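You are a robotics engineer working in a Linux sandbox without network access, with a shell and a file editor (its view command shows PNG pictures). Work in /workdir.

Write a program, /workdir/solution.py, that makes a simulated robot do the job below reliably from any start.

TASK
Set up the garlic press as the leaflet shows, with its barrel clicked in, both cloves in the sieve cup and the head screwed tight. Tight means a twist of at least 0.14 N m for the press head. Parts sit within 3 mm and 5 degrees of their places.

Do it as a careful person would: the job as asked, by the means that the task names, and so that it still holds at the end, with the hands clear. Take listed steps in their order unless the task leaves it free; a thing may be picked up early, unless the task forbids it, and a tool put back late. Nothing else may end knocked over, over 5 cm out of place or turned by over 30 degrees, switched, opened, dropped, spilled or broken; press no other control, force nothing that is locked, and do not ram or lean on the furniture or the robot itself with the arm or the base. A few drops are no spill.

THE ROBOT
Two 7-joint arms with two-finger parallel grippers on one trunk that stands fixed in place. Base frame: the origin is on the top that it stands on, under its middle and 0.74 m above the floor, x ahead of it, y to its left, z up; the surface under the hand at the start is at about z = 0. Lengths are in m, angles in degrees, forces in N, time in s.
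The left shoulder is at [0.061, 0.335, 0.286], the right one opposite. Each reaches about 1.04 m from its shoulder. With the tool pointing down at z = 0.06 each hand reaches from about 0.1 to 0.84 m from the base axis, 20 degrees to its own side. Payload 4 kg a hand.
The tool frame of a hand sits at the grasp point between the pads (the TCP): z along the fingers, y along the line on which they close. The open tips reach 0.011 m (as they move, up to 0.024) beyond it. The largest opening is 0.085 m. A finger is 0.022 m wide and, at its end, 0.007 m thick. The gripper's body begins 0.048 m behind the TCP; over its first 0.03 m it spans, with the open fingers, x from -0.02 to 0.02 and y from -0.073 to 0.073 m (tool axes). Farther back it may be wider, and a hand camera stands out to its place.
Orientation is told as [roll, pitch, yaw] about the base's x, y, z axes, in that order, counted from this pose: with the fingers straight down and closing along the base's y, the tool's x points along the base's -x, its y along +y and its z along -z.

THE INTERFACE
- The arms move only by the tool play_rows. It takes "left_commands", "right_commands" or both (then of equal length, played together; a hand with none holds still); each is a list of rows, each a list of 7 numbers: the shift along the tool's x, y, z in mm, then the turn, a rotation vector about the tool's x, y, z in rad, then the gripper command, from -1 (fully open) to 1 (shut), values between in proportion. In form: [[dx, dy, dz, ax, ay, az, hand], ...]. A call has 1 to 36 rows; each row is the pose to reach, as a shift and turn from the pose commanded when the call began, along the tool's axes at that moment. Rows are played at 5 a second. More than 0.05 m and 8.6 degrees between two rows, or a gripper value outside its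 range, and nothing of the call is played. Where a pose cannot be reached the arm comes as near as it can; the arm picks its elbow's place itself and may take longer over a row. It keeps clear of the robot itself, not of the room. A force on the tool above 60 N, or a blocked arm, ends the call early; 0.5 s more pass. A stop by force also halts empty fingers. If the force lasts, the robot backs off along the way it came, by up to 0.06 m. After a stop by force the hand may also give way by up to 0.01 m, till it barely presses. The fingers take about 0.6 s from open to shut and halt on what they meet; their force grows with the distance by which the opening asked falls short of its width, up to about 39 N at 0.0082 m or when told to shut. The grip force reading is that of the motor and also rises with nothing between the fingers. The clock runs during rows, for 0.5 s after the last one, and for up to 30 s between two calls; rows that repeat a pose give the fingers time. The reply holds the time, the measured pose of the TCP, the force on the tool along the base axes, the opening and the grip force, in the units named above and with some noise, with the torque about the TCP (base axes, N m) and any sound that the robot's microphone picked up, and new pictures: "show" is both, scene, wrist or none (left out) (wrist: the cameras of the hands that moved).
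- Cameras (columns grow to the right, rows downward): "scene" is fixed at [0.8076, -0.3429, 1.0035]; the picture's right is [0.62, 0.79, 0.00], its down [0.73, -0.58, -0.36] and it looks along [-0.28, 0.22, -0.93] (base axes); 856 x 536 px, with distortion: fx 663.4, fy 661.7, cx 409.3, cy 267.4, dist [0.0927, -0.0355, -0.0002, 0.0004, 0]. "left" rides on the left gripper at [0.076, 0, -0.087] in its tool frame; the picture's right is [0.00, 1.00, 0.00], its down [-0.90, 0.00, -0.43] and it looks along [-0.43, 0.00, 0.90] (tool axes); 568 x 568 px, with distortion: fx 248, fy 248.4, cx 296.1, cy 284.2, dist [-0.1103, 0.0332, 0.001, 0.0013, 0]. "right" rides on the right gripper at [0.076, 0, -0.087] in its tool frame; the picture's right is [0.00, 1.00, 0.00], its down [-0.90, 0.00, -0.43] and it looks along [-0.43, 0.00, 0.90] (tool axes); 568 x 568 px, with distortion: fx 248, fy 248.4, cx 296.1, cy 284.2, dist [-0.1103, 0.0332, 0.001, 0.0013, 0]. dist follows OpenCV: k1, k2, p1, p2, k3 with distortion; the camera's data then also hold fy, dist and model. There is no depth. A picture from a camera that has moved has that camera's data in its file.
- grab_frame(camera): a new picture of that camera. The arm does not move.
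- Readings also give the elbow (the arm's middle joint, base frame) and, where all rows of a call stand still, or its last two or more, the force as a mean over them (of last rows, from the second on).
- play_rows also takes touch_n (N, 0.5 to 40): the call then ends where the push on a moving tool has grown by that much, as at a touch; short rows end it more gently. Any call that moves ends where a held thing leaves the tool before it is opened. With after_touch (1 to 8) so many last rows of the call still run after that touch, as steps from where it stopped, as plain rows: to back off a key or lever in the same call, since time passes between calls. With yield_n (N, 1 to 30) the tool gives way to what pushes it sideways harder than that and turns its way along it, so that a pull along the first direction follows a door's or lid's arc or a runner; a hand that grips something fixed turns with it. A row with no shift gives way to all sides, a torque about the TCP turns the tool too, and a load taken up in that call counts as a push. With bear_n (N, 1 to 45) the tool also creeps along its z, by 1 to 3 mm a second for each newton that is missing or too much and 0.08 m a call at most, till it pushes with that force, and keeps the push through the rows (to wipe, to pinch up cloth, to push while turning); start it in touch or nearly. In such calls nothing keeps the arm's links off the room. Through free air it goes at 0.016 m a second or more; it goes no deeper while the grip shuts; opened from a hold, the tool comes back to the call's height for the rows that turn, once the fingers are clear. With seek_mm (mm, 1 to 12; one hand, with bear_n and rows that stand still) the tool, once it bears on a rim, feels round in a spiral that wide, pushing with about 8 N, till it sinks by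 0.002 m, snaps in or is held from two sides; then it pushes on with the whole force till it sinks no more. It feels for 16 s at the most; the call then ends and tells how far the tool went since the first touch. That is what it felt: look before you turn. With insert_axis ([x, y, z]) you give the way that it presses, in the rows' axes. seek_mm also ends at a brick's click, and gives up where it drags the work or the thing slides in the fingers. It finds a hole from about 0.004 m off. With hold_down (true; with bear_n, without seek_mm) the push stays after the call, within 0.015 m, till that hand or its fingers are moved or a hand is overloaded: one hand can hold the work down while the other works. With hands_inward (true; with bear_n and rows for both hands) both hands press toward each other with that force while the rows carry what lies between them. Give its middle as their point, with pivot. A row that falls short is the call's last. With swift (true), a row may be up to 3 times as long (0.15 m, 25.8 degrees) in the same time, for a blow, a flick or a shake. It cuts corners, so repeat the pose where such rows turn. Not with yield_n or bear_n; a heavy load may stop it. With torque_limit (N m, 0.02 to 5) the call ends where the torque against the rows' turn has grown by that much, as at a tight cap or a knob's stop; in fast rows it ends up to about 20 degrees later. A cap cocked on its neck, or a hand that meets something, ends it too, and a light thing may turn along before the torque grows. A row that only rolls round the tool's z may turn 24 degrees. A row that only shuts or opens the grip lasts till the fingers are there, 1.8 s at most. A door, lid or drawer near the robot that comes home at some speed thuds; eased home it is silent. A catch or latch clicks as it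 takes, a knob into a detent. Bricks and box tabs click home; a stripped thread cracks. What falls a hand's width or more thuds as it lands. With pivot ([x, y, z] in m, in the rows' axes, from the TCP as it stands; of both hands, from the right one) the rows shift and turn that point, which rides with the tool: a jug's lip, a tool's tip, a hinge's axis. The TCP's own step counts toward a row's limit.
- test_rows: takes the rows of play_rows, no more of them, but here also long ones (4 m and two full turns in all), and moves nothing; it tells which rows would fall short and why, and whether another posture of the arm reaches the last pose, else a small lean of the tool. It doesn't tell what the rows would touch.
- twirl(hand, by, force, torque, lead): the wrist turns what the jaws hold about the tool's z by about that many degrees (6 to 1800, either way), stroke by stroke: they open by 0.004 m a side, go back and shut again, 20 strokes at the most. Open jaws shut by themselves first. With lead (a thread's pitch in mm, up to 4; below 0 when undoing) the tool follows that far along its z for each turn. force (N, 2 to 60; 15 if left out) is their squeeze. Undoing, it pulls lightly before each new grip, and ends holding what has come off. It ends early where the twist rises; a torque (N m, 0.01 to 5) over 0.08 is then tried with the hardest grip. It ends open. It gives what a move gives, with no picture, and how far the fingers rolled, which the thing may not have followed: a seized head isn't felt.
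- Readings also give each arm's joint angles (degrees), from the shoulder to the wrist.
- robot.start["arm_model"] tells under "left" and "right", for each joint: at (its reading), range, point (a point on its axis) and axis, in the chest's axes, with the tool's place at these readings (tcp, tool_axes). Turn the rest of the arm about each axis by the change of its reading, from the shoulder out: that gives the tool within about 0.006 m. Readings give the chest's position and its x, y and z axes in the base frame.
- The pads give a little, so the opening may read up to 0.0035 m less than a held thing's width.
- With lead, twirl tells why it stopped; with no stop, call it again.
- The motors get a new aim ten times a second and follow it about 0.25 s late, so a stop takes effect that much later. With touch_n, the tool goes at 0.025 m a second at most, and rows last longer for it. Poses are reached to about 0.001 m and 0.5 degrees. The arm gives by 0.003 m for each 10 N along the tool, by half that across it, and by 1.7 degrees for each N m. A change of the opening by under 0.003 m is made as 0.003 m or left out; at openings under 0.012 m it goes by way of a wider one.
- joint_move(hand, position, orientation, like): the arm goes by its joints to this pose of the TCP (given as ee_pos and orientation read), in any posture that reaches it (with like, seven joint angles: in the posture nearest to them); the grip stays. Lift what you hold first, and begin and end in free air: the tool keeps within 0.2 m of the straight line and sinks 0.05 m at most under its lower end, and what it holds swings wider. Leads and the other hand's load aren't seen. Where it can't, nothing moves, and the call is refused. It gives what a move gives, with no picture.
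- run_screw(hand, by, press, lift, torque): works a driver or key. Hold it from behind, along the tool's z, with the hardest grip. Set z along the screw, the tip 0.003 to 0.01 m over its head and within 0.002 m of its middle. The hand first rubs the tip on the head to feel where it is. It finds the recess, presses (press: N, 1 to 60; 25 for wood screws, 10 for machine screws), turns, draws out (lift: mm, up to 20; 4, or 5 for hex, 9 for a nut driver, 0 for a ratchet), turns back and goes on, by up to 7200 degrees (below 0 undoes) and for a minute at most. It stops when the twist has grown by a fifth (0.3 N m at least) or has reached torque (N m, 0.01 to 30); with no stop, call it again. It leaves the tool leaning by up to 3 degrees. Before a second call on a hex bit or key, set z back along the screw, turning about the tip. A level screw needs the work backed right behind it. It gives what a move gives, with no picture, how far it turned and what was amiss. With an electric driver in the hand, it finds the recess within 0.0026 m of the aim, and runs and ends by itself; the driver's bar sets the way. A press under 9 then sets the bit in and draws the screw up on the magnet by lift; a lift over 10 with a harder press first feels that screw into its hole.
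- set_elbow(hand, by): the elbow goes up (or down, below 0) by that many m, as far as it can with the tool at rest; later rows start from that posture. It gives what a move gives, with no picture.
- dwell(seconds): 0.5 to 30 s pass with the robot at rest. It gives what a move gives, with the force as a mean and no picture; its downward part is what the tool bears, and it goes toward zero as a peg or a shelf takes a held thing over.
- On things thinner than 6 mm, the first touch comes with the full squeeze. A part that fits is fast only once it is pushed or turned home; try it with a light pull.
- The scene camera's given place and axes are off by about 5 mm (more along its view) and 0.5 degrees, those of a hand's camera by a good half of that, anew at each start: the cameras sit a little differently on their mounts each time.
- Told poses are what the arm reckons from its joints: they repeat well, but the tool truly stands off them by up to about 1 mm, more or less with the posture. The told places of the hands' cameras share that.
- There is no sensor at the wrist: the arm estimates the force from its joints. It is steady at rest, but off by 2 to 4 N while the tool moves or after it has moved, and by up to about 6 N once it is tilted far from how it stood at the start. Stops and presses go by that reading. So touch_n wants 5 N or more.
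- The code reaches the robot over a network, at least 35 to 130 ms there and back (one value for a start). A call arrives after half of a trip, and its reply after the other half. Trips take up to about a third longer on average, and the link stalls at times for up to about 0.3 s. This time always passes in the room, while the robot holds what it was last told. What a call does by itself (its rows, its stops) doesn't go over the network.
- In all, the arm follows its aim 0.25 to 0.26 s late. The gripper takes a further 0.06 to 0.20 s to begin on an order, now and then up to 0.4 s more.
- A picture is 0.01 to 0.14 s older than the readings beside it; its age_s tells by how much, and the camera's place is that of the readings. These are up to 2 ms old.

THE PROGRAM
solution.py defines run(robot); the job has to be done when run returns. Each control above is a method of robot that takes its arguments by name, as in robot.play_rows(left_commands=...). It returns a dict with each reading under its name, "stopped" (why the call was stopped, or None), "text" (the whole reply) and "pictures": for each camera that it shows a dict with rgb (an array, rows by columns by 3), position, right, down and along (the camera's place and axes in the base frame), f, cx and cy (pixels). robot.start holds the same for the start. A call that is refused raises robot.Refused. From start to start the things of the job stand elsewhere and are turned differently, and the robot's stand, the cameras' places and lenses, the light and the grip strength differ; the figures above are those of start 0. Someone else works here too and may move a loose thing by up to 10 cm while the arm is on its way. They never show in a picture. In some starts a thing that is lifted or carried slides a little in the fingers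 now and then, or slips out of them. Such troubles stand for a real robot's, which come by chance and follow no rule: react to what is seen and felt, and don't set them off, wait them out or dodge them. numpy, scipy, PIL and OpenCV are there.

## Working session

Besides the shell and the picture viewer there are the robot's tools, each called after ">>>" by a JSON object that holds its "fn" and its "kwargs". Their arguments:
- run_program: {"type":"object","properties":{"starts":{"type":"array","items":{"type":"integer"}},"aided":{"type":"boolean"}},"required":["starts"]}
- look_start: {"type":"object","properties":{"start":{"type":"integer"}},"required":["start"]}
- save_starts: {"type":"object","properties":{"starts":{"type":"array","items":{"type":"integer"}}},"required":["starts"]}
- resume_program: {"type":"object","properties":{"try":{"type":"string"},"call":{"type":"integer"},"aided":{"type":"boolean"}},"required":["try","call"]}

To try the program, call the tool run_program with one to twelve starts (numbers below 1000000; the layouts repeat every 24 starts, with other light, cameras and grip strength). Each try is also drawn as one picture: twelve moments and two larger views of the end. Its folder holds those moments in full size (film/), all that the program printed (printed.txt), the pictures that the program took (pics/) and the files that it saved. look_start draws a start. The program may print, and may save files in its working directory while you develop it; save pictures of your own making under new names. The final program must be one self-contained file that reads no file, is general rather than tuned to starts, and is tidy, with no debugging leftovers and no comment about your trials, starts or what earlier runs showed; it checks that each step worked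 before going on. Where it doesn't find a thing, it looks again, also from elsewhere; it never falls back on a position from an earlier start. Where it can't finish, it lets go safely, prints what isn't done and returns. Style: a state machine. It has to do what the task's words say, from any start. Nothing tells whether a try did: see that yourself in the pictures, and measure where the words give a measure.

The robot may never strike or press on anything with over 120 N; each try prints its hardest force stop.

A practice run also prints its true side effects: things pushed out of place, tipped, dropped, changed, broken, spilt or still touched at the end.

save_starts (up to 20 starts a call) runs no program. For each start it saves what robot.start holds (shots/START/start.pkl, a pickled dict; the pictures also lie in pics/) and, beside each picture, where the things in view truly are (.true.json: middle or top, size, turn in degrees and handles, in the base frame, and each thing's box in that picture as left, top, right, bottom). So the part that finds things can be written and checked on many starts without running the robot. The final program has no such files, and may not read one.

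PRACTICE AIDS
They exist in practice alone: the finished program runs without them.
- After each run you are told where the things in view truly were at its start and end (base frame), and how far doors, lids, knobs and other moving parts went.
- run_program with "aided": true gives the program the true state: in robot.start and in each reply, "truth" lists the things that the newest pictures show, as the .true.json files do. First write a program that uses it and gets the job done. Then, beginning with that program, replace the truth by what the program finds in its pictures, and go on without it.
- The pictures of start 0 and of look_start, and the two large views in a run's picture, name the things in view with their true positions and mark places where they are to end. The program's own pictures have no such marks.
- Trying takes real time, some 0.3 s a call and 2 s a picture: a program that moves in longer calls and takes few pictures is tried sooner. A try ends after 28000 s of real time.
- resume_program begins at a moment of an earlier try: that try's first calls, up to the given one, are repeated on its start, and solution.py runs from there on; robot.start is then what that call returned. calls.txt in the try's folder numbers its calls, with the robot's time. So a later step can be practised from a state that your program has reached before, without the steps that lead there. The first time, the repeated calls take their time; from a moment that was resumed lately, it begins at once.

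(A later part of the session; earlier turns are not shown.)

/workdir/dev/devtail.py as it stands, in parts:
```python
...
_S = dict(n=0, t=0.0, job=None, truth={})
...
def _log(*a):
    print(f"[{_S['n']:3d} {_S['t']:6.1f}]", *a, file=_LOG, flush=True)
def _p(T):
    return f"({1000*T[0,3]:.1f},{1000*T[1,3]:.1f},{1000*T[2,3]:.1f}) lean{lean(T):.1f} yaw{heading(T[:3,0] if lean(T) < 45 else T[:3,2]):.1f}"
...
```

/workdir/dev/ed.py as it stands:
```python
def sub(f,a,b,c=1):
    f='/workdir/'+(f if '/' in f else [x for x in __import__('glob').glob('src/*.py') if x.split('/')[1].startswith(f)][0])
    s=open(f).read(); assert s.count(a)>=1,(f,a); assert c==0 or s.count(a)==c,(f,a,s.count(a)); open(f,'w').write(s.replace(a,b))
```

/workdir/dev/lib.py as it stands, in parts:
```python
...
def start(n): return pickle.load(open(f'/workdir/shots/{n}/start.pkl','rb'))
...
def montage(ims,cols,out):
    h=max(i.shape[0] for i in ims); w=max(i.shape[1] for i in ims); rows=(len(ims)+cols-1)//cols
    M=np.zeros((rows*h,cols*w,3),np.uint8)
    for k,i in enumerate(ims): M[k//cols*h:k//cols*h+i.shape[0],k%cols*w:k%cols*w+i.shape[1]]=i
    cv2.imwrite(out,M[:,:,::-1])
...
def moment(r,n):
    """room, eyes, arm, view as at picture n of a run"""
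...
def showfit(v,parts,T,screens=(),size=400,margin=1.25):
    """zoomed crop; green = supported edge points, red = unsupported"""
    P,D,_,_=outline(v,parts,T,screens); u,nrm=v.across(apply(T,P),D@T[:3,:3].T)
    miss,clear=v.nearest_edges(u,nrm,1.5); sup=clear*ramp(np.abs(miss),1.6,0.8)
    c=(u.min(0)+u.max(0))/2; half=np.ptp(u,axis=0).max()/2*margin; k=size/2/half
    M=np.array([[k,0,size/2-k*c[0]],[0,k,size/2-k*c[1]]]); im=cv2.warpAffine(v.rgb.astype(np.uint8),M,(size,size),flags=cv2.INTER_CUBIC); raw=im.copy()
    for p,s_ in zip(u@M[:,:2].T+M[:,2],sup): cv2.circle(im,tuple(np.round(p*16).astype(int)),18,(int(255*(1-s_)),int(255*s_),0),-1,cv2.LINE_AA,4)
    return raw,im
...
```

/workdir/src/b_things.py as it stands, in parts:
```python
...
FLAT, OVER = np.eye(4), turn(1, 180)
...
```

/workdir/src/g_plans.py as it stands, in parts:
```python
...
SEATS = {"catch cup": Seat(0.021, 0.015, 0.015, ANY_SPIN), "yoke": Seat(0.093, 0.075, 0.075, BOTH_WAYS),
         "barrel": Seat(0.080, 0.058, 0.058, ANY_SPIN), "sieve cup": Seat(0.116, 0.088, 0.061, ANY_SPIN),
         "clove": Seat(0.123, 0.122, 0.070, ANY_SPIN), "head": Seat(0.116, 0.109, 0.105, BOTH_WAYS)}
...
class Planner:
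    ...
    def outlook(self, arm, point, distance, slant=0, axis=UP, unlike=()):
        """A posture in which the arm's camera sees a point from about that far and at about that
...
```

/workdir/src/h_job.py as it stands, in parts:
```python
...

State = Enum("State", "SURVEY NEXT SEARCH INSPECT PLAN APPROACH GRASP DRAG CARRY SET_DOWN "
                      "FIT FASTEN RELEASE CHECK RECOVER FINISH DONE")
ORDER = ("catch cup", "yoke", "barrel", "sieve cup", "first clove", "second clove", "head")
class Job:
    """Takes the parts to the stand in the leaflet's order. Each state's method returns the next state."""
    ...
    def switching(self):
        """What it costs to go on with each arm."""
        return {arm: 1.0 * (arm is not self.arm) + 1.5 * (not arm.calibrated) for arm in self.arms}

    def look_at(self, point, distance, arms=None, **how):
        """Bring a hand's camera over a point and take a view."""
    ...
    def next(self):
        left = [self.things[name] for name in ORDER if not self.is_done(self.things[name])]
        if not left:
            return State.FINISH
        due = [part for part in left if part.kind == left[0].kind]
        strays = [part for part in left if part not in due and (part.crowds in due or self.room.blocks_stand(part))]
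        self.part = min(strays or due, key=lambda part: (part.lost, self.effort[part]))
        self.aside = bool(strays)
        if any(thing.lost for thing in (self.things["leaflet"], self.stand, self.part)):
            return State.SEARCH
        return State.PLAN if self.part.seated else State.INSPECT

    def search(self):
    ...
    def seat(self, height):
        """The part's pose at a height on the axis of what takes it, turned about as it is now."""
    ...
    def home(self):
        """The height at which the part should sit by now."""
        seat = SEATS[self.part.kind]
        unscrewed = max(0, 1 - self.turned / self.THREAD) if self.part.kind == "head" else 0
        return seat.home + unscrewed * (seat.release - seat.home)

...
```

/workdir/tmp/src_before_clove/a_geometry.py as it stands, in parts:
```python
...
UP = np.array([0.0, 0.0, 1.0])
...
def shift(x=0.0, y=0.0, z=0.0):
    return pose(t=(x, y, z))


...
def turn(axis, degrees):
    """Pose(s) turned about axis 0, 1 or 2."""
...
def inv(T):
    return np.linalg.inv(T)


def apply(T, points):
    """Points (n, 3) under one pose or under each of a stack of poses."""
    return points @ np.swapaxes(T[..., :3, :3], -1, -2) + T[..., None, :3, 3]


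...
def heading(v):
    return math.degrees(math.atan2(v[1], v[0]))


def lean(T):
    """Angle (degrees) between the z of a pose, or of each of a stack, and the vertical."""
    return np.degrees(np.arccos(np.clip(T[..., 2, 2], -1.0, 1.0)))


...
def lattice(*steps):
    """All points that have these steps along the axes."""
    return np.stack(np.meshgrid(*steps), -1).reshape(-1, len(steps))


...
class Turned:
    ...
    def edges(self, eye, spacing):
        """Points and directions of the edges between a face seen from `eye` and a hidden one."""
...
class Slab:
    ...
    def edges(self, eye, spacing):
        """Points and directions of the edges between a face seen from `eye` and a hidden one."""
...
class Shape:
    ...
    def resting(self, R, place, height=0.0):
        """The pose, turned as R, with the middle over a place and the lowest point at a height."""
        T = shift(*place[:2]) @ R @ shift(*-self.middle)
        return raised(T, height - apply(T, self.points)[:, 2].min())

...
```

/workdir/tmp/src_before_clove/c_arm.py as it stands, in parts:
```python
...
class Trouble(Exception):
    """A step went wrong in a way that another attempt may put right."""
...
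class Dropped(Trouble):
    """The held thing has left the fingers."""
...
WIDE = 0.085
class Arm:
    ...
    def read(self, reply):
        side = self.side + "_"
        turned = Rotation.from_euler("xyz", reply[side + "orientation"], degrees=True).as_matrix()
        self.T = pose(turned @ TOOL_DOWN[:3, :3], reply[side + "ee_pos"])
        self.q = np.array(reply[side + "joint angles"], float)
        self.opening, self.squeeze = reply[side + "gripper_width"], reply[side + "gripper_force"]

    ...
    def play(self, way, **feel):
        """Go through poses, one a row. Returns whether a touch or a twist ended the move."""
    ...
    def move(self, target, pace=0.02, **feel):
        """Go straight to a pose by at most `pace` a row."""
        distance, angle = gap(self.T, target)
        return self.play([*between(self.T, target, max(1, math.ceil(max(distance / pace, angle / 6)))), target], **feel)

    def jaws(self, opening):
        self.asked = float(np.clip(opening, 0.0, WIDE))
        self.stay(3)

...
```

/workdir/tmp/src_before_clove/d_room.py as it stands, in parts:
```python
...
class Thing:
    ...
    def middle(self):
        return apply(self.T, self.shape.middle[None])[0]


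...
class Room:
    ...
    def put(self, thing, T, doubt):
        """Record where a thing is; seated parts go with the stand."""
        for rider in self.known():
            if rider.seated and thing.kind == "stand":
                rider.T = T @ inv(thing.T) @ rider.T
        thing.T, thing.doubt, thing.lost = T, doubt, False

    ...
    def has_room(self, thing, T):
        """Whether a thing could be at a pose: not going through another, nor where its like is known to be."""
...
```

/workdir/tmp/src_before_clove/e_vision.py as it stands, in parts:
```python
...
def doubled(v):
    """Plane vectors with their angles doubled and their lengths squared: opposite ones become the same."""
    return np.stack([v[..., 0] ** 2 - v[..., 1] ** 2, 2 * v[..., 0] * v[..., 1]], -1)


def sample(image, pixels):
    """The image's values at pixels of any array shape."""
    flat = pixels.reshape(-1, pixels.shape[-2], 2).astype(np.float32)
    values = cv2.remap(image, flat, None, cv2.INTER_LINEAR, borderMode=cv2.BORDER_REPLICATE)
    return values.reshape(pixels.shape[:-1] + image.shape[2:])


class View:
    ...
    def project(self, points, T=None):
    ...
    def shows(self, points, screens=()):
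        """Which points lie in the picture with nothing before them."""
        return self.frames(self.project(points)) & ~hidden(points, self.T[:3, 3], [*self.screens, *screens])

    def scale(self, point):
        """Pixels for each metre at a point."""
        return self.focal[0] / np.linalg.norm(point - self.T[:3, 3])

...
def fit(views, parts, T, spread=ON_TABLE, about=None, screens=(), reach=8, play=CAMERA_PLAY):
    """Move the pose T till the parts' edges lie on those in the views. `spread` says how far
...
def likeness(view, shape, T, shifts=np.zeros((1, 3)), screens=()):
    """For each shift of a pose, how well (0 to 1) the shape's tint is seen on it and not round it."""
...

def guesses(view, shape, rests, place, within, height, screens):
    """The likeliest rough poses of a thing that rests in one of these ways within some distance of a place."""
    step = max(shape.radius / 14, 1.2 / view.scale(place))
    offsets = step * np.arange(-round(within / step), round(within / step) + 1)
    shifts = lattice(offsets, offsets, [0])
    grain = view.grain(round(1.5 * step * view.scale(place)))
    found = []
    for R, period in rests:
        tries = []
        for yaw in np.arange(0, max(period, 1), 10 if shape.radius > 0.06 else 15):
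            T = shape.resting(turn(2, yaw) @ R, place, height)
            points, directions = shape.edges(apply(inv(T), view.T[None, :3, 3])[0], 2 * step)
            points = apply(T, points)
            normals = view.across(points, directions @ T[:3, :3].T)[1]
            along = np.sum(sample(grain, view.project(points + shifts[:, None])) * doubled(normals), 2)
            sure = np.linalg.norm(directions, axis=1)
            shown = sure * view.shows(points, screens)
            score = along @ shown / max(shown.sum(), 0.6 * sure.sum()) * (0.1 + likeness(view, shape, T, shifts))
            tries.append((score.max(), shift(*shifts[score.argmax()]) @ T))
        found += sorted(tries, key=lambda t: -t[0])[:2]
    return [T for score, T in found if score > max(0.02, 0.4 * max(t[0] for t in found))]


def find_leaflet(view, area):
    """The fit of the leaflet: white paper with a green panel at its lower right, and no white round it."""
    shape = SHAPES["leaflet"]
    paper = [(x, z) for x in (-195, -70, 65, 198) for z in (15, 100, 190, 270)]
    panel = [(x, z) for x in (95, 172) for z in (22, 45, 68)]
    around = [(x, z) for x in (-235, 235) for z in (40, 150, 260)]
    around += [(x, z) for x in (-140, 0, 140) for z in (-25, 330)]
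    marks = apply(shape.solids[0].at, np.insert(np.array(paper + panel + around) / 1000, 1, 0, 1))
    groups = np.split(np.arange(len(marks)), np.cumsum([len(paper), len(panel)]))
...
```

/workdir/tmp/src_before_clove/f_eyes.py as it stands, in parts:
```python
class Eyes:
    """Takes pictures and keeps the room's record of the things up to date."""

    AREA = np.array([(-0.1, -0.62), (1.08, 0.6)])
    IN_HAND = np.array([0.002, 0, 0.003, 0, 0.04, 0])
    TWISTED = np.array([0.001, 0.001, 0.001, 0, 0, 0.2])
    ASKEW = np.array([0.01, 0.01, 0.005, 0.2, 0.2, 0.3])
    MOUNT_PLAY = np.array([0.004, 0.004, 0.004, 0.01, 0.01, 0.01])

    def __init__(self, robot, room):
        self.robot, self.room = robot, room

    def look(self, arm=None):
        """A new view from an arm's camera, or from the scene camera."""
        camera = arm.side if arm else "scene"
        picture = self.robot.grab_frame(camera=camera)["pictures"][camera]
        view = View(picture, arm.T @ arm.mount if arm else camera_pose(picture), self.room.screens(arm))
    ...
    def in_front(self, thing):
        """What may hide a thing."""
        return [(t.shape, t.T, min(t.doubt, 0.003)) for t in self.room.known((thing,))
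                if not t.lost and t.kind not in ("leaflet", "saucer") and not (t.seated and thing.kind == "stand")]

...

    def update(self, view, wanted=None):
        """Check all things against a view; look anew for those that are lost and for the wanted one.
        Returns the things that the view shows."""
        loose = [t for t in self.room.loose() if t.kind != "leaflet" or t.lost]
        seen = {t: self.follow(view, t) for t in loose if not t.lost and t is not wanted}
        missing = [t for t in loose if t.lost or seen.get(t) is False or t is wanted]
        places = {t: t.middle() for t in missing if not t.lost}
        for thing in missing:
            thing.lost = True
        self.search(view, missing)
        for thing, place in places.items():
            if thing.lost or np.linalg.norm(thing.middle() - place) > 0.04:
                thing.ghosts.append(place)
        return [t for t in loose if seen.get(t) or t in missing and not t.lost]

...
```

```bash
cd /workdir && cat > dev/t_slips.py <<'E'
import glob,re,math
for f in sorted(glob.glob('/workdir/runs/0*/log.txt')):
    r=f.split('/')[-2]
    if int(r[:3])<34 or int(r[:3]) in (37,38,39,40,41,49,54,57): continue
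    L=open(f).read().splitlines(); stand=None; last=None; out=[]
    for i,l in enumerate(L):
        m=re.search(r'follow stand True.*?\(([-\d.]+), ?([-\d.]+)',l)
        if m: stand=float(m[1]),float(m[2])
        m=re.search(r'\] +(joint|play_).*?\[([-\d.]+), ?([-\d.]+), ?([-\d.]+)\]',l)
        if m: last=float(m[2]),float(m[3]),float(m[4])
        m=re.search(r"TROUBLE (\w+) Dropped\('the (.*) slipped",l)
        if m:
            n=0
            for x in L[i+1:]:
                if 'TROUBLE' in x: n+=1
                if 'STATE FASTEN' in x and m[2] in x: break
            out.append(f"{m[2]}/{m[1]} d{math.dist(stand,last[:2]):.0f} z{last[2]:.0f} t{n}")
    if out: print(r[4:],'|'.join(out))
E
python dev/t_slips.py
```

```text
start5 yoke/carry d82 z135 t1
start3 yoke/carry d122 z97 t0
start103 head/carry d113 z133 t1
start105 head/grasp d220 z62 t0
start108 head/set_down d241 z51 t0
start110 yoke/grasp d243 z53 t0
start112 sieve cup/carry d86 z195 t0
start113 head/carry d201 z84 t2
start119 yoke/grasp d293 z53 t0|barrel/grasp d192 z85 t0
start122 head/carry d409 z144 t8
start133 first clove/grasp d290 z50 t0
start137 yoke/grasp d376 z52 t0
start138 second clove/carry d164 z102 t10
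start139 catch cup/fit d5 z70 t1
start140 yoke/carry d56 z124 t8
start142 barrel/grasp d268 z84 t0
start144 barrel/carry d1 z165 t13
start147 catch cup/carry d1 z149 t1|yoke/carry d150 z78 t0
```

```bash
cd /workdir && rm -rf tmp/src_before_scan && cp -r src tmp/src_before_scan && cat dev/ed.py dev/stress.py; cat dev/devtail.py | head -130
```

```text
def sub(f,a,b,c=1):
    f='/workdir/'+(f if '/' in f else [x for x in __import__('glob').glob('src/*.py') if x.split('/')[1].startswith(f)][0])
    s=open(f).read(); assert s.count(a)>=1,(f,a); assert c==0 or s.count(a)==c,(f,a,s.count(a)); open(f,'w').write(s.replace(a,b))

# ---- drop test (development only): let go of parts in mid-air, once each
import random as _random
_DROP = {}
_old_call = Arm.call
def _call(self, control, **k):
    r = _old_call(self, control, **k)
    job, part = _S['job'], self.load
    if part and not part.seated and not _RESUME and _SNAPS[-1][1] in ('carry', 'fit'):
        if not _DROP:
            g = _random.Random(repr(job.robot.start['right_joint angles']) + repr(job.robot.start['pictures']['scene']['position']))
            _DROP.update({n: g.choice([1, 1, 2, 3, 4, 99, 99, 99]) for n in ORDER})
        _DROP[part.name] -= 1
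        if _DROP[part.name] == 0 and (_SNAPS[-1][1] == 'carry' or job.height() > SEATS[part.kind].entry + 0.008):
            _log('DROPTEST', part.name, _p(part.T)); print('drop', part.name, _S['n'])
            self.load, asked = None, self.asked
            self.jaws(self.opening + 0.012); self.jaws(asked); self.load = part
            raise Dropped(f"the {part.name} slipped out of the fingers")
    return r
Arm.call = _call


# ======== development only ========
import pickle as _pickle, time as _time, traceback as _tb
_LOG = open("log.txt", "w")
_CALLS = []
_S = dict(n=0, t=0.0, job=None, truth={})
np.set_printoptions(precision=4, suppress=True, linewidth=200)
def _log(*a):
    print(f"[{_S['n']:3d} {_S['t']:6.1f}]", *a, file=_LOG, flush=True)
def _p(T):
    return f"({1000*T[0,3]:.1f},{1000*T[1,3]:.1f},{1000*T[2,3]:.1f}) lean{lean(T):.1f} yaw{heading(T[:3,0] if lean(T) < 45 else T[:3,2]):.1f}"
_NAMES={'press stand':'stand','steel catch cup':'catch cup','press yoke':'yoke','steel sieve cup':'sieve cup','brass barrel':'barrel','press head':'head','leaflet':'leaflet','white saucer':'saucer','plump garlic clove':'clove'}
def _err(thing, T=None):
    T = thing.T if T is None else T
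    c = apply(T, thing.shape.middle[None])[0]
    ts = [t for t in _S['truth'] if _NAMES.get(t['name']) == thing.kind]
    if not ts: return ''
    t = min(ts, key=lambda t: np.linalg.norm(c - t['centre']))
    return f"  ERR{np.round(1000*(c-t['centre']),1)} true tilt{t['tilt']} yaw{t['yaw']}"
class _Robot:
    def __init__(s, robot):
        s.r, s.start, s.Refused = robot, _RESUME['start'] if _RESUME else robot.start, robot.Refused
        _CALLS.append(('start', {}, s.strip(s.start)))
    def strip(s, r):
        r = dict(r); r['pictures'] = {k: {a: b for a, b in v.items() if a != 'rgb'} for k, v in r.get('pictures', {}).items()}
        return r
    def __getattr__(s, name):
        def f(**kw):
            try: r = getattr(s.r, name)(**kw)
            except s.Refused as e:
                _CALLS.append((name, kw, str(e))); _log('   REFUSED', name, e); raise
            _S['n'] += 1; _S['t'] = r.get('t', _S['t']); _CALLS.append((name, kw, s.strip(r)))
            if name == 'grab_frame':
                _S['truth'] = r.get('truth', []); _log('   pic', kw['camera'])
            else:
                side = kw.get('hand') or ('left' if 'left_commands' in kw else 'right')
                more = {k: v for k, v in kw.items() if k not in ('left_commands', 'right_commands', 'hand', 'position', 'orientation', 'like')}
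                heard = [l for l in r['text'].splitlines() if 'heard' in l or 'out of reach' in l or name == 'twirl' and not l.startswith(('left', 'right', 'chest', 't:'))]
                _log('   ', name[:5], side[0], len(kw.get(side + '_commands', [])), more or '', np.round(np.array(r[side + '_ee_pos']) * 1000, 1).tolist(), r[side + '_orientation'], 'F', r[side + '_force'], 'Mz', r[side + '_moment'][2],
                     'w', r[side + '_gripper_width'], r[side + '_gripper_force'], 'q7', r[side + '_joint angles'][6], (r['stopped'] or '')[:60], *heard)
            return r
        return f
def _wrap(cls, name, after=None, before=None):
    old = getattr(cls, name)
    def f(self, *a, **k):
        b = before(self, *a, **k) if before else None
        r = old(self, *a, **k)
        try:
            if after: after(self, r, b, *a, **k)
        except Exception as e: _log('LOGERR', name, repr(e))
        return r
    setattr(cls, name, f)
_SNAPS = []
_RESUME = None
def _freeze(job, state):
    def plain(x):
        if isinstance(x, Arm): return ('@arm', x.side)
        if isinstance(x, Thing): return ('@thing', x.name)
        if isinstance(x, tuple) and hasattr(x, '_fields'): return ('@nt', type(x).__name__, [plain(v) for v in x])
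        if isinstance(x, Counter): return ('@counter', [(plain(k), v) for k, v in x.items()])
        if isinstance(x, Exception): return str(x)
        if isinstance(x, list): return [plain(v) for v in x]
        return x
    def fields(o, skip): return {k: plain(v) for k, v in o.__dict__.items() if k not in skip}
    return (_S['n'], state, _pickle.dumps(dict(
        job=fields(job, ('robot', 'arms', 'room', 'eyes', 'planner', 'things', 'stand')), planner=fields(job.planner, ('room',)),
        arms=[fields(a, ('robot', 'ear', 'chain')) for a in job.arms], things={k: fields(t, ('shape',)) for k, t in job.things.items()})))
def _thaw(job, blob):
    d = _pickle.loads(blob)
    def live(x):
        if isinstance(x, tuple) and x and isinstance(x[0], str):
            if x[0] == '@arm': return next(a for a in job.arms if a.side == x[1])
            if x[0] == '@thing': return job.things[x[1]]
            if x[0] == '@nt': return globals()[x[1]](*[live(v) for v in x[2]])
            if x[0] == '@counter': return Counter({live(k): v for k, v in x[1]})
        return [live(v) for v in x] if isinstance(x, list) else x
    for o, f in [(job, d['job']), (job.planner, d['planner']), *zip(job.arms, d['arms']), *((job.things[k], f) for k, f in d['things'].items())]:
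        o.__dict__.update({k: live(v) for k, v in f.items()})
def _state(name):
    old = getattr(Job, name)
    def f(self):
        _log('STATE', name.upper(), self.part.name if self.part else ''); _SNAPS.append(_freeze(self, name))
        try: return old(self)
        except Trouble as t:
            _log('TROUBLE', name, repr(t)); print(f"{_S['n']}:{name}: {t}"); raise
    setattr(Job, name, f)
for _s in State:
    if _s is not State.DONE: _state(_s.name.lower())
_old_fit = fit
def fit(views, parts, T, *a, **k):
    r = _old_fit(views, parts, T, *a, **k); _S['fit'] = r[0]; _S.setdefault('fits', []).append(r[0])
    if len(views) > 1: _S['multi'] = r[0]
    return r
def _f(f): return f"m{f.match:.2f} s{f.seen:.2f} M{f.merit:.1f}"
def _clear(*a, **k): _S['fits'] = []
_wrap(Eyes, 'follow', lambda s, r, b, v, t: _S['fits'] and (r is False or t is _S['job'].part or t.kind == 'stand') and _log('      follow', t.name, r, _f(_S['fit']), _p(_S['fit'].T), f'd{1000*t.doubt:.1f}', _err(t, _S['fit'].T)), _clear)
_wrap(Eyes, 'search', lambda s, r, b, v, w, *a: [_log('      search', t.name, 'LOST' if t.lost else ''.join(_f(f) for f in _S['fits'] if f.T is t.T) + ' ' + _p(t.T) + _err(t)) for t in w], _clear)
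_wrap(Eyes, 'in_hand', lambda s, r, b, v, arm, **k: _S['fits'] and _log('      in_hand', r, _f(max(_S['fits'][:-1], key=lambda f: f.merit)), _f(_S['fits'][-1]), 'vs nominal', np.round(untwist(arm.hold @ inv(_S['job'].pick.hold)) * [1000, 1000, 1000, 57.3, 57.3, 57.3], 1), _p(arm.load.T), _err(arm.load)), _clear)
_wrap(Eyes, 'calibrate', lambda s, r, b, arm, v: _log('      calibrated', np.round(untwist(inv(b) @ arm.mount) * [1000, 1000, 1000, 57.3, 57.3, 57.3], 2), _f(_S['multi'])), lambda s, arm, v: (_clear(), arm.mount)[1])
_wrap(Eyes, 'garlic', lambda s, r, b, v: _log('      garlic', round(float(r), 3)))
_wrap(Eyes, 'is_in_place', lambda s, r, b, v, t: _log('      measure', t.name, [_f(f) + ' ' + _p(inv(t.T) @ f.T) for f in _S['fits']], _err(t)), _clear)
_wrap(Planner, 'plan', lambda s, r, b, part, e, *a: r[1] and _log('      plan', r[0].arm.side, f"w{1000*r[0].grip.width:.0f} a{180-lean(r[0].grip.at):.0f} tilt{180-lean(part.T@inv(r[0].hold)):.0f} c{r[0].cost:.1f}+{r[1].cost:.1f}", 'SEAT' if r[1].seats else 'STAGE', _p(r[1].target)))
_LOOKS = {}
def _snap(eyes, view, b, arm=None):
    _LOOKS[_S['n']] = dict(order=len(_LOOKS), side=arm.side if arm else 'scene', T=view.T.copy(), error=view.error, truth=_S['truth'],
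        arms=[dict(T=a.T, q=a.q, opening=a.opening, mount=a.mount, calibrated=a.calibrated, load=a.load and a.load.name, hold=a.hold) for a in eyes.room.arms],
        things={k: dict(T=t.T, doubt=t.doubt, lost=t.lost, seated=t.seated) for k, t in eyes.room.things.items()})
_wrap(Eyes, 'look', _snap)
def run(robot):
    t0 = _time.process_time(); w0 = _time.time()
    try:
        job = _S['job'] = Job(_Robot(robot))
        if _RESUME:
            _S['n'] = _RESUME['n']; _thaw(job, _RESUME['blob']); _CALLS.extend([None] * _S['n'])
            if 'experiment' in globals(): experiment(job)
            else: job.run(State[_RESUME['state'].upper()])
        else: job.run()
    except Exception:
        _log(_tb.format_exc()); print(_tb.format_exc()[-500:])
    finally:
        _pickle.dump(_CALLS, open('calls.pkl', 'wb')); _pickle.dump(_LOOKS, open('looks.pkl', 'wb')); _pickle.dump(_SNAPS, open('snaps.pkl', 'wb'))
        print(f"calls {_S['n']} robot {_S['t']:.0f}s cpu {_time.process_time()-t0:.0f}s wall {_time.time()-w0:.0f}s")
```

```bash
cd /workdir && cat > tmp/e1.py <<'E'
import sys; sys.path.insert(0,'dev')
from ed import sub
old=open('src/e_vision.py').read()
a=old.index('def guesses('); b=old.index('def find_leaflet(')
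new='''def rough_match(view, shape, T, shifts, step, screens=()):
    """For each shift of a pose, how well a view's edges and tints bear it out to within about a step."""
    points, directions = shape.edges(apply(inv(T), view.T[None, :3, 3])[0], 2 * step)
    points = apply(T, points)
    normals = view.across(points, directions @ T[:3, :3].T)[1]
    grain = view.grain(round(1.5 * step * view.scale(apply(T, shape.middle[None])[0])))
    along = np.sum(sample(grain, view.project(points + shifts[:, None])) * doubled(normals), 2)
    sure = np.linalg.norm(directions, axis=1)
    shown = sure * view.shows(points, screens)
    return along @ shown / max(shown.sum(), 0.6 * sure.sum()) * (0.1 + likeness(view, shape, T, shifts))


def guesses(view, shape, rests, place, within, height, screens):
    """The likeliest rough poses of a thing that rests in one of these ways within some distance of a place."""
    step = max(shape.radius / 14, 1.2 / view.scale(place))
    offsets = step * np.arange(-round(within / step), round(within / step) + 1)
    shifts = lattice(offsets, offsets, [0])
    found = []
    for R, period in rests:
        tries = []
        for yaw in np.arange(0, max(period, 1), 10 if shape.radius > 0.06 else 15):
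            T = shape.resting(turn(2, yaw) @ R, place, height)
            score = rough_match(view, shape, T, shifts, step, screens)
            tries.append((score.max(), shift(*shifts[score.argmax()]) @ T))
        found += sorted(tries, key=lambda t: -t[0])[:2]
    return [T for score, T in found if score > max(0.02, 0.4 * max(t[0] for t in found))]


def blobs(views, shape, around, count=3):
    """The places over a point of the table at which all views show a patch of the shape's tint and size."""
    across = np.arange(-0.13, 0.13, 0.005)
    grid = around + lattice(across, across, np.arange(0.01, 0.16, 0.005))
    promise = np.ones(len(grid))
    for view in views:
        tint, width = view.tints[shape.tint], shape.radius * view.scale(around)
        patches = cv2.GaussianBlur(tint, (0, 0), 0.4 * width) - cv2.GaussianBlur(tint, (0, 0), 1.3 * width)
        promise *= np.maximum(sample(patches, view.project(grid.reshape(len(across), -1, 3))).ravel(), 0)
    for _ in range(count):
        place = grid[promise.argmax()]
        promise[np.linalg.norm(grid - place, axis=1) < 0.8 * shape.radius] = 0
        yield place


def perched(views, shape, place, spins):
    """The likeliest rough poses of a thing whose middle is near a place, at whatever lean."""
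    step, tries = shape.radius / 9, []
    shifts = step * lattice(*[np.arange(-4, 5)] * 3)
    for side in np.arange(0, 181, 20):
        for yaw, spin in lattice(np.linspace(0, 360, 1 + round(17 * math.sin(math.radians(side))), False), spins):
            T = shift(*place) @ turn(2, yaw) @ turn(1, side) @ turn(2, spin) @ shift(*-shape.middle)
            score = sum(rough_match(view, shape, T, shifts, step) for view in views)
            tries.append((score.max(), shift(*shifts[score.argmax()]) @ T))
    return [T for _, T in sorted(tries, key=lambda t: -t[0])[:5]]


'''
open('src/e_vision.py','w').write(old[:a]+new+old[b:])
E
python tmp/e1.py && cat > dev/t_scan.py <<'E'
# t_scan.py RUN thing n n n
from lib import *
run,name=sys.argv[1],sys.argv[2]; ms=[moment(run,int(n)) for n in sys.argv[3:]]
room,eyes=ms[-1][:2]; views=[m[3] for m in ms]; t=room.things[name]; t.seated=False; t.lost=True; t.upset=True
t0=time.time(); res=[]
for place in blobs(views,t.shape,room.things['stand'].T[:3,3]):
    print('place',place,f'{time.time()-t0:.1f}s')
    for T in perched(views,t.shape,place,(0,45,90,135) if name=='head' else np.arange(0,180,20) if name=='yoke' else (0,)):
        f=fit(views,[(t.shape,FLAT)],T,np.array([.01,.01,.01,.3,.3,.3]),screens=eyes.in_front(t),reach=t.shape.radius*views[0].scale(place)/6)[0]
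        res.append(f); print('  ',apply(f.T,t.shape.middle[None])[0],f'lean{lean(T):.0f}->{lean(f.T):.0f} yaw{heading(f.T[:3,2]):.0f} m{f.match:.2f} f{f.firm:.2f} s{f.seen:.2f} M{f.merit:.1f}',room.has_room(t,f.T))
print(f'{time.time()-t0:.1f}s')
f=max(res,key=lambda f:f.merit); ims=[]
for v in views: ims+=showfit(v,[(t.shape,FLAT)],f.T,eyes.in_front(t),220,1.6)
montage(ims,6,'/workdir/tmp/m.png')
E
dev/py dev/t_scan.py 59_144 barrel 93 95 97; cp tmp/m.png tmp/m1.png; dev/py dev/t_scan.py 58_140 'catch cup' 77 79 82; python -c "
import cv2,numpy as np
cv2.imwrite('tmp/m.png',np.vstack([cv2.imread('tmp/m1.png'),cv2.imread('tmp/m.png')]))"
```

```text
place [ 0.4507 -0.0707  0.09  ] 0.2s
   [ 0.4435 -0.067   0.0969] lean60->59 yaw156 m0.64 f0.60 s1.00 M20.9 True
   [ 0.4432 -0.0667  0.096 ] lean40->57 yaw156 m0.60 f0.58 s0.99 M19.2 True
   [ 0.4431 -0.0669  0.0966] lean120->125 yaw-25 m0.46 f0.41 s1.00 M10.4 True
   [ 0.4501 -0.07    0.0929] lean20->21 yaw161 m0.25 f0.21 s0.92 M-0.1 True
   [ 0.4503 -0.0691  0.096 ] lean20->18 yaw105 m0.25 f0.22 s0.93 M-0.2 True
place [ 0.4507 -0.0707  0.06  ] 14.7s
   [ 0.4544 -0.0699  0.0753] lean20->24 yaw161 m0.19 f0.15 s0.75 M-2.5 True
   [ 0.4557 -0.0728  0.0792] lean40->40 yaw126 m0.25 f0.24 s0.83 M-0.1 True
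   [ 0.4532 -0.0757  0.076 ] lean40->37 yaw148 m0.29 f0.23 s0.79 M1.7 True
   [ 0.4541 -0.0726  0.0795] lean160->156 yaw-33 m0.30 f0.25 s0.85 M2.0 True
   [ 0.4509 -0.0673  0.0768] lean20->19 yaw-53 m0.21 f0.16 s0.75 M-2.1 True
place [ 0.4357 -0.0657  0.115 ] 28.3s
   [ 0.4497 -0.0698  0.095 ] lean20->19 yaw160 m0.24 f0.20 s0.92 M-0.8 True
   [ 0.4443 -0.066   0.0947] lean120->125 yaw137 m0.19 f0.12 s0.97 M-3.0 True
   [ 0.4505 -0.069   0.096 ] lean160->160 yaw-34 m0.18 f0.15 s0.90 M-3.1 True
   [ 0.4434 -0.067   0.097 ] lean120->124 yaw-25 m0.47 f0.41 s1.00 M10.5 True
   [ 0.4494 -0.0712  0.0959] lean160->161 yaw-12 m0.20 f0.18 s0.90 M-2.1 True
42.7s
place [ 0.5757 -0.2049  0.035 ] 0.2s
   [ 0.5665 -0.2008  0.0418] lean60->58 yaw5 m0.79 f0.77 s1.00 M16.5 True
   [ 0.5716 -0.2015  0.0444] lean140->136 yaw-176 m0.49 f0.41 s0.96 M6.2 True
   [ 0.5725 -0.1997  0.0472] lean140->137 yaw-160 m0.46 f0.39 s0.97 M5.6 True
   [ 0.5677 -0.2022  0.047 ] lean140->143 yaw22 m0.41 f0.33 s0.91 M4.4 True
   [ 0.576  -0.197   0.0226] lean160->159 yaw-53 m0.29 f0.23 s0.54 M0.7 False
place [ 0.5807 -0.2049  0.01  ] 9.1s
   [ 0.5785 -0.196   0.0192] lean160->160 yaw-50 m0.27 f0.23 s0.51 M0.3 False
   [ 0.5817 -0.1939  0.025 ] lean120->116 yaw-44 m0.29 f0.26 s0.69 M0.9 False
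   [ 0.5832 -0.1966  0.0153] lean40->39 yaw-167 m0.41 f0.34 s0.52 M3.5 False
   [ 0.5802 -0.1961  0.0226] lean140->139 yaw-62 m0.31 f0.24 s0.72 M1.2 False
   [ 0.5821 -0.1956  0.0185] lean140->131 yaw81 m0.30 f0.18 s0.58 M0.9 False
place [ 0.5757 -0.1999  0.06  ] 17.6s
   [ 0.5665 -0.2008  0.0418] lean60->58 yaw5 m0.79 f0.76 s1.00 M16.4 True
   [ 0.572  -0.2007  0.0453] lean140->138 yaw-172 m0.47 f0.43 s0.96 M5.8 True
   [ 0.5685 -0.1987  0.0519] lean140->143 yaw2 m0.38 f0.30 s1.00 M3.5 True
   [ 0.5787 -0.2006  0.0451] lean80->81 yaw178 m0.33 f0.22 s1.00 M1.9 True
   [ 0.5723 -0.1996  0.0465] lean140->133 yaw-158 m0.48 f0.45 s0.98 M6.1 True
26.5s
```

View /workdir/tmp/m.png

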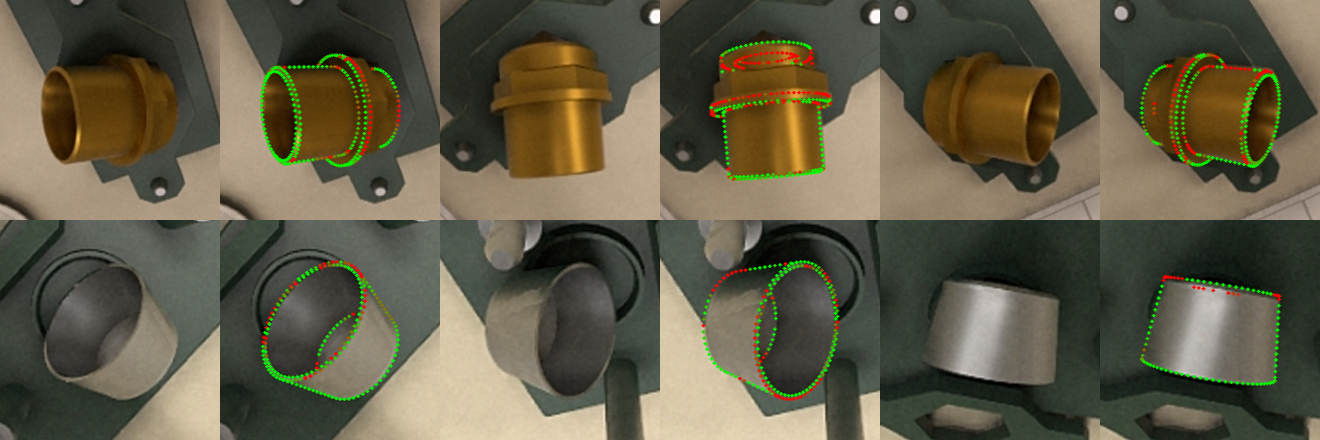

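```bash
cd /workdir && cat > tmp/e2.py <<'E'
import sys; sys.path.insert(0,'dev')
from ed import sub
sub('e','''how well a view's edges and tints bear it out to within about a step."""''','''how well a view's edges bear it out to within about a step."""''')
sub('e','''0.6 * sure.sum()) * (0.1 + likeness(view, shape, T, shifts))''','''0.6 * sure.sum())''')
sub('e','''            score = rough_match(view, shape, T, shifts, step, screens)
''','''            score = rough_match(view, shape, T, shifts, step, screens) * (0.1 + likeness(view, shape, T, shifts))
''')
E
python tmp/e2.py; dev/py dev/t_scan.py 59_144 barrel 93 95 97 | head -8;  dev/py dev/t_scan.py 58_140 'catch cup' 77 79 82 | head -8; dev/py dev/t_scan.py 58_140 'yoke' 77 79 82
```

```text
place [ 0.4507 -0.0707  0.09  ] 0.2s
   [ 0.4532 -0.0751  0.0773] lean40->36 yaw149 m0.28 f0.21 s0.81 M1.4 True
   [ 0.4435 -0.067   0.0969] lean60->59 yaw156 m0.63 f0.59 s1.00 M20.6 True
   [ 0.4556 -0.0728  0.0793] lean40->40 yaw125 m0.25 f0.25 s0.83 M0.1 True
   [ 0.4537 -0.0741  0.0812] lean40->35 yaw171 m0.25 f0.24 s0.85 M0.0 True
   [ 0.4509 -0.0704  0.0896] lean20->22 yaw159 m0.29 f0.23 s0.92 M2.0 True
place [ 0.4507 -0.0707  0.06  ] 7.4s
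   [ 0.4532 -0.0757  0.076 ] lean40->37 yaw148 m0.29 f0.23 s0.79 M1.7 True
place [ 0.5757 -0.2049  0.035 ] 0.2s
   [ 0.5665 -0.2008  0.0418] lean60->58 yaw5 m0.79 f0.77 s1.00 M16.5 True
   [ 0.5716 -0.2015  0.0444] lean140->136 yaw-176 m0.49 f0.41 s0.96 M6.2 True
   [ 0.5691 -0.2034  0.0394] lean120->120 yaw-175 m0.44 f0.38 s0.79 M5.4 True
   [ 0.5651 -0.2038  0.0312] lean20->16 yaw59 m0.40 f0.32 s0.96 M5.1 True
   [ 0.5688 -0.2008  0.0389] lean20->11 yaw153 m0.41 f0.33 s0.99 M5.6 True
place [ 0.5807 -0.2049  0.01  ] 5.4s
   [ 0.5871 -0.1964  0.0026] lean20->16 yaw174 m0.48 f0.37 s0.45 M4.0 False
place [ 0.6057 -0.1499  0.01  ] 0.4s
   [ 0.5963 -0.1187  0.0109] lean60->66 yaw97 m0.18 f0.15 s0.44 M-1.0 True
   [ 0.5964 -0.1187  0.0109] lean120->114 yaw-83 m0.18 f0.15 s0.44 M-1.0 True
   [ 0.5973 -0.1194  0.014 ] lean60->65 yaw95 m0.20 f0.13 s0.48 M-0.7 True
   [ 0.5969 -0.1188  0.0132] lean120->115 yaw-85 m0.16 f0.13 s0.46 M-1.2 True
   [ 0.589  -0.1209  0.016 ] lean60->65 yaw95 m0.18 f0.12 s0.45 M-1.0 True
place [ 0.6207 -0.2349  0.01  ] 39.8s
   [ 0.6501 -0.1993 -0.004 ] lean140->138 yaw175 m0.20 f0.17 s0.38 M-0.7 True
   [ 0.6512 -0.2005 -0.0047] lean40->43 yaw2 m0.18 f0.14 s0.51 M-1.1 True
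   [ 0.6549 -0.2    -0.0071] lean40->27 yaw58 m0.33 f0.23 s0.43 M1.1 True
   [ 0.6549 -0.2001 -0.0073] lean140->153 yaw-123 m0.32 f0.23 s0.42 M1.0 True
   [ 0.6496 -0.1962  0.0062] lean160->167 yaw-138 m0.43 f0.38 s0.55 M2.8 False
place [ 0.5457 -0.1449  0.01  ] 78.9s
   [ 0.583  -0.1124 -0.0011] lean60->61 yaw95 m0.15 f0.11 s0.59 M-1.3 True
   [ 0.5832 -0.113  -0.0018] lean120->119 yaw-85 m0.15 f0.07 s0.60 M-1.4 True
   [ 0.5622 -0.1112  0.0082] lean60->66 yaw91 m0.17 f0.13 s0.41 M-1.0 True
   [ 0.5631 -0.1113  0.0096] lean120->115 yaw-89 m0.16 f0.13 s0.41 M-1.2 True
   [ 0.5821 -0.1082 -0.0072] lean60->59 yaw95 m0.18 f0.13 s0.52 M-0.9 True
117.5s
```

```bash
cd /workdir && cat > tmp/e3.py <<'E'
import sys; sys.path.insert(0,'dev')
from ed import sub
sub('e','''how well a view's edges bear it out to within about a step."""''','''how well a view's edges and tints bear it out to within about a step."""''')
sub('e','''0.6 * sure.sum())
''','''0.6 * sure.sum()) * (0.1 + likeness(view, shape, T, shifts))
''')
sub('e','''step, screens) * (0.1 + likeness(view, shape, T, shifts))
''','''step, screens)
''')
sub('f','''    def update(self, view, wanted=None):''','''    def find_perched(self, views, part):
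        """Look in views from several sides for a part that lies on or against the stand, at whatever lean."""
        shape, screens, spins = part.shape, self.in_front(part), np.arange(0, 180 if part.kind == "head" else 1, 36)
        for place in blobs(views, shape, self.room.things["stand"].T[:3, 3]):
            reach = shape.radius * views[0].scale(place) / 6
            found = max((fit(views, [(shape, FLAT)], T, self.PERCHED, screens=screens, reach=reach)[0]
                         for T in perched(views, shape, place, spins)), key=lambda found: found.merit)
            if found.match > 0.54 and found.seen > 0.3 and self.room.has_room(part, found.T):
                part.ghosts = []
                self.room.put(part, found.T, 0.001)
                return

    def update(self, view, wanted=None):''')
sub('f','''    MOUNT_PLAY''','''    PERCHED = np.array([0.01, 0.01, 0.01, 0.3, 0.3, 0.3])
    MOUNT_PLAY''',0) if False else None
sub('f','''    ASKEW = np.array([0.01, 0.01, 0.005, 0.2, 0.2, 0.3])
''','''    ASKEW = np.array([0.01, 0.01, 0.005, 0.2, 0.2, 0.3])
    PERCHED = np.array([0.01, 0.01, 0.01, 0.3, 0.3, 0.3])
''')
sub('h','''"SURVEY NEXT SEARCH INSPECT''','''"SURVEY NEXT SCAN SEARCH INSPECT''')
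sub('h','''        if any(thing.lost for thing in (self.things["leaflet"], self.stand, self.part)):
            return State.SEARCH
        return State.PLAN if self.part.seated else State.INSPECT
''','''        if self.things["leaflet"].lost or self.stand.lost:
            return State.SEARCH
        if self.part.seated:
            return State.PLAN
        if self.room.may_perch(self.part):
            return State.SCAN
        return State.SEARCH if self.part.lost else State.INSPECT

    def scan(self):
        """Look at the stand from three sides, for a part that may have fallen on it."""
        self.eyes.find_perched([*self.circle((0.22, 0.22, 0.22), slant=25)], self.part)
        return State.SEARCH if self.part.lost else State.INSPECT
''')
E
grep -n "calibrate\|look_at" src/h_job.py
```

```text
88:        return {arm: 1.0 * (arm is not self.arm) + 1.5 * (not arm.calibrated) for arm in self.arms}
90:    def look_at(self, point, distance, arms=None, **how):
100:    def calibrate(self, arm):
104:            views.append(self.look_at(self.stand.T[:3, 3], distance, [arm], unlike=poses))
109:        self.eyes.calibrate(arm, views)
118:            if self.eyes.measure_leaflet(self.look_at(point, 0.33, [arm for arm in self.arms if arm.calibrated])):
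134:                yield self.look_at(place, 0.33)
179:        if not arm.calibrated:
180:            self.calibrate(arm)
181:        view = self.look_at(point, 0.22, [arm], **how)
204:        if not self.pick.arm.calibrated:
205:            self.calibrate(self.pick.arm)
319:            view = self.look_at(part.middle(), 0.2, [arm], slant=0 if part.kind == "clove" else 22, unlike=poses)
```

```bash
cd /workdir && python - <<'E'
s=open('tmp/e3.py').read()
s=s.replace('''        """Look at the stand from three sides, for a part that may have fallen on it."""
        self.eyes.find_perched([*self.circle((0.22, 0.22, 0.22), slant=25)], self.part)
''','''        """Look at the stand from three sides, for a part that may have fallen on it."""
        point = self.stand.T[:3, 3] + SEATS[self.part.kind].entry * UP
        arm = self.viewer(point, 0.23, slant=25)
        self.eyes.find_perched(list(self.circle(arm, point, [0.23] * 3, slant=25)), self.part)
''')
s+='''
sub('h',"""    def calibrate(self, arm):
        \\"\\"\\"Look at the stand from four sides, to learn how the arm's camera sits.\\"\\"\\"
        views, poses = [], []
        for distance in (0.3, 0.2, 0.26, 0.2):
            views.append(self.look_at(self.stand.T[:3, 3], distance, [arm], unlike=poses))
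            poses.append(arm.T)
            if len(views) == 1 and self.stand not in self.eyes.update(views[0]):
                self.stand.lost = True
                raise Trouble("the stand isn't where it was seen")
        self.eyes.calibrate(arm, views)
""","""    def circle(self, arm, thing, height, distances, **how):
        \\"\\"\\"Views of the point at a height over a thing's origin, each from another side.\\"\\"\\"
        poses = []
        for distance in distances:
            yield self.look_at(thing.T[:3, 3] + height * UP, distance, [arm], unlike=poses, **how)
            poses.append(arm.T)

    def viewer(self, point, distance, **how):
        \\"\\"\\"The arm that can best look at a point, with its camera calibrated.\\"\\"\\"
        extra = self.switching()
        arm = min(self.arms, key=lambda arm: self.planner.outlook(arm, point, distance, **how)[0] + extra[arm])
        if not arm.calibrated:
            self.calibrate(arm)
        return arm

    def calibrate(self, arm):
        \\"\\"\\"Look at the stand from four sides, to learn how the arm's camera sits.\\"\\"\\"
        views = self.circle(arm, self.stand, 0.0, (0.3, 0.2, 0.26, 0.2))
        first = next(views)
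        if self.stand not in self.eyes.update(first):
            self.stand.lost = True
            raise Trouble("the stand isn't where it was seen")
        self.eyes.calibrate(arm, [first, *views])
""")
sub('h',"""        point = self.stand.T[:3, 3] + SEATS[self.part.kind].entry * UP
        arm = self.viewer(point, 0.23, slant=25)
        self.eyes.find_perched(list(self.circle(arm, point, [0.23] * 3, slant=25)), self.part)
""","""        height = SEATS[self.part.kind].entry
        arm = self.viewer(self.stand.T[:3, 3] + height * UP, 0.23, slant=25)
        self.eyes.find_perched(list(self.circle(arm, self.stand, height, [0.23] * 3, slant=25)), self.part)
""")
sub('h',"""        arm = min(self.arms, key=lambda arm: self.planner.outlook(arm, point, 0.22, **how)[0] + self.switching()[arm])
        if not arm.calibrated:
            self.calibrate(arm)
        view = self.look_at(point, 0.22, [arm], **how)
""","""        view = self.look_at(point, 0.22, [self.viewer(point, 0.22, **how)], **how)
""")
sub('h',"""        arm, part, poses = self.arm, self.part, []
        self.room.put(part, self.seat(self.home()), 0.0)
        arm.jaws(WIDE)
        for _ in range(3):
            view = self.look_at(part.middle(), 0.2, [arm], slant=0 if part.kind == "clove" else 22, unlike=poses)
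            poses.append(arm.T)
""","""        arm, part = self.arm, self.part
        self.room.put(part, self.seat(self.home()), 0.0)
        arm.jaws(WIDE)
        for view in self.circle(arm, part, part.shape.middle[2], [0.2] * 3, slant=0 if part.kind == "clove" else 22):
""")
sub('d',"""    def blocks_stand(self, part):""","""    def may_perch(self, part):
        \\"\\"\\"Whether a part that could come to lie at any lean has fallen on or near the stand.\\"\\"\\"
        return (part.upset and part.kind not in ("yoke", "clove")
                and np.linalg.norm((part.middle() - self.things["stand"].middle())[:2]) < 0.13)

    def blocks_stand(self, part):""")
'''
open('tmp/e3.py','w').write(s)
E
python tmp/e3.py && diff tmp/src_before_scan/h_job.py src/h_job.py; awk 'length>120{print FILENAME": "FNR}' src/*.py
```

```text
7c7
< State = Enum("State", "SURVEY NEXT SEARCH INSPECT PLAN APPROACH GRASP DRAG CARRY SET_DOWN "
---
> State = Enum("State", "SURVEY NEXT SCAN SEARCH INSPECT PLAN APPROACH GRASP DRAG CARRY SET_DOWN "
99a100,114
>     def circle(self, arm, thing, height, distances, **how):
>         """Views of the point at a height over a thing's origin, each from another side."""
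>         poses = []
>         for distance in distances:
>             yield self.look_at(thing.T[:3, 3] + height * UP, distance, [arm], unlike=poses, **how)
>             poses.append(arm.T)
> 
>     def viewer(self, point, distance, **how):
>         """The arm that can best look at a point, with its camera calibrated."""
>         extra = self.switching()
>         arm = min(self.arms, key=lambda arm: self.planner.outlook(arm, point, distance, **how)[0] + extra[arm])
>         if not arm.calibrated:
>             self.calibrate(arm)
>         return arm
> 
102,109c117,122
<         views, poses = [], []
<         for distance in (0.3, 0.2, 0.26, 0.2):
<             views.append(self.look_at(self.stand.T[:3, 3], distance, [arm], unlike=poses))
<             poses.append(arm.T)
<             if len(views) == 1 and self.stand not in self.eyes.update(views[0]):
<                 self.stand.lost = True
<                 raise Trouble("the stand isn't where it was seen")
<         self.eyes.calibrate(arm, views)
---
>         views = self.circle(arm, self.stand, 0.0, (0.3, 0.2, 0.26, 0.2))
>         first = next(views)
>         if self.stand not in self.eyes.update(first):
>             self.stand.lost = True
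>             raise Trouble("the stand isn't where it was seen")
>         self.eyes.calibrate(arm, [first, *views])
156c169
<         if any(thing.lost for thing in (self.things["leaflet"], self.stand, self.part)):
---
>         if self.things["leaflet"].lost or self.stand.lost:
158c171,182
<         return State.PLAN if self.part.seated else State.INSPECT
---
>         if self.part.seated:
>             return State.PLAN
>         if self.room.may_perch(self.part):
>             return State.SCAN
>         return State.SEARCH if self.part.lost else State.INSPECT
> 
>     def scan(self):
>         """Look at the stand from three sides, for a part that may have fallen on it."""
>         height = SEATS[self.part.kind].entry
>         arm = self.viewer(self.stand.T[:3, 3] + height * UP, 0.23, slant=25)
>         self.eyes.find_perched(list(self.circle(arm, self.stand, height, [0.23] * 3, slant=25)), self.part)
>         return State.SEARCH if self.part.lost else State.INSPECT
178,181c202
<         arm = min(self.arms, key=lambda arm: self.planner.outlook(arm, point, 0.22, **how)[0] + self.switching()[arm])
<         if not arm.calibrated:
<             self.calibrate(arm)
<         view = self.look_at(point, 0.22, [arm], **how)
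---
>         view = self.look_at(point, 0.22, [self.viewer(point, 0.22, **how)], **how)
315c336
<         arm, part, poses = self.arm, self.part, []
---
>         arm, part = self.arm, self.part
318,320c339
<         for _ in range(3):
<             view = self.look_at(part.middle(), 0.2, [arm], slant=0 if part.kind == "clove" else 22, unlike=poses)
<             poses.append(arm.T)
---
>         for view in self.circle(arm, part, part.shape.middle[2], [0.2] * 3, slant=0 if part.kind == "clove" else 22):
```

```bash
cd /workdir && cat dev/build.py && cat > dev/stress2.py <<'E'

# ---- drop test (development only): let go of parts over the stand, once each
import random as _random
_DROP = {}
_old_fitstate = Job.fit
def _fit(self):
    part, arm = self.part, self.arm
    if not _DROP:
        g = _DROP['g'] = _random.Random(repr(self.robot.start['right_joint angles']) + repr(self.robot.start['pictures']['scene']['position']))
        _DROP.update({n: g.random() < (0.35 if 'clove' in n else 0.75) for n in ORDER})
    g = _DROP['g']
    if _DROP[part.name] and not _RESUME:
        _DROP[part.name] = False
        way = turn(2, g.uniform(0, 360))[:3, 0]; r = g.choice([0.004, 0.008, 0.012, 0.018, 0.025, 0.035, 0.05])
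        speed = g.choice([0, 0, 0.006, 0.015])
        arm.move(shift(*(r + 2 * speed) * way) @ arm.T)
        _log('DROPTEST', part.name, r, speed, _p(part.T)); print('drop', part.name, _S['n'], r, speed)
        arm.load, asked = None, arm.asked
        arm.asked = min(WIDE, arm.opening + 0.012)
        arm.play([shift(*-speed * k * way) @ arm.T for k in (1, 2, 3, 4)])
        arm.jaws(asked); arm.load = part; part.T = arm.T @ arm.hold
        raise Dropped(f"the {part.name} slipped out of the fingers")
    return _old_fitstate(self)
Job.fit = _fit
E
```

```text
# build.py [final] | [resume RUN CALL [STATE] [experiment.py]]
import glob,sys,pickle
a=sys.argv[1:]
s=''.join(open(f).read() for f in sorted(glob.glob('/workdir/src/*.py')))
if a[:1]!=['final']:
    s+=open('/workdir/dev/devtail.py').read()
if a[:1]==['stress']:
    s+=open('/workdir/dev/stress.py').read()
if a[:1]==['resume']:
    r=a[1].split('_'); d=glob.glob(f'/workdir/runs/{int(r[0]):03d}_start{r[1] if len(r)>1 else "*"}')[0]; n=int(a[2])
    want=[x for x in a[3:] if not x.endswith('.py')]
    start=pickle.load(open(d+'/calls.pkl','rb'))[0][2]
    try: snap=[x for x in pickle.load(open(d+'/snaps.pkl','rb')) if x[0]==n and (not want or x[1]==want[0])][0]
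    except FileNotFoundError:
        L=pickle.load(open(d+'/looks.pkl','rb'))[n]
        for x in L['arms']: x['asked']=x['opening']
        snap=(n,'next',pickle.dumps(dict(job={},planner={},arms=L['arms'],things=L['things'])))
    s+=f"\n_RESUME = _pickle.loads({pickle.dumps(dict(start=start,n=n,state=snap[1],blob=snap[2]))!r})\n"
    for x in a[3:]:
        if x.endswith('.py'): s+=open(x).read()
    print('resume',d.split('/')[-1],n,snap[1])
open('/workdir/solution.py','w').write(s); compile(s,'s','exec'); print(len(s.splitlines()),'lines')
```

```bash
cd /workdir && sed -i "s|^if a\[:1\]==\['stress'\]:|if a[:1]==['stress2']:\n    s+=open('/workdir/dev/stress2.py').read()\nif a[:1]==['stress']:|" dev/build.py && python dev/build.py resume 59_144 98 next
```

```text
resume 059_start144 98 next
2372 lines
```

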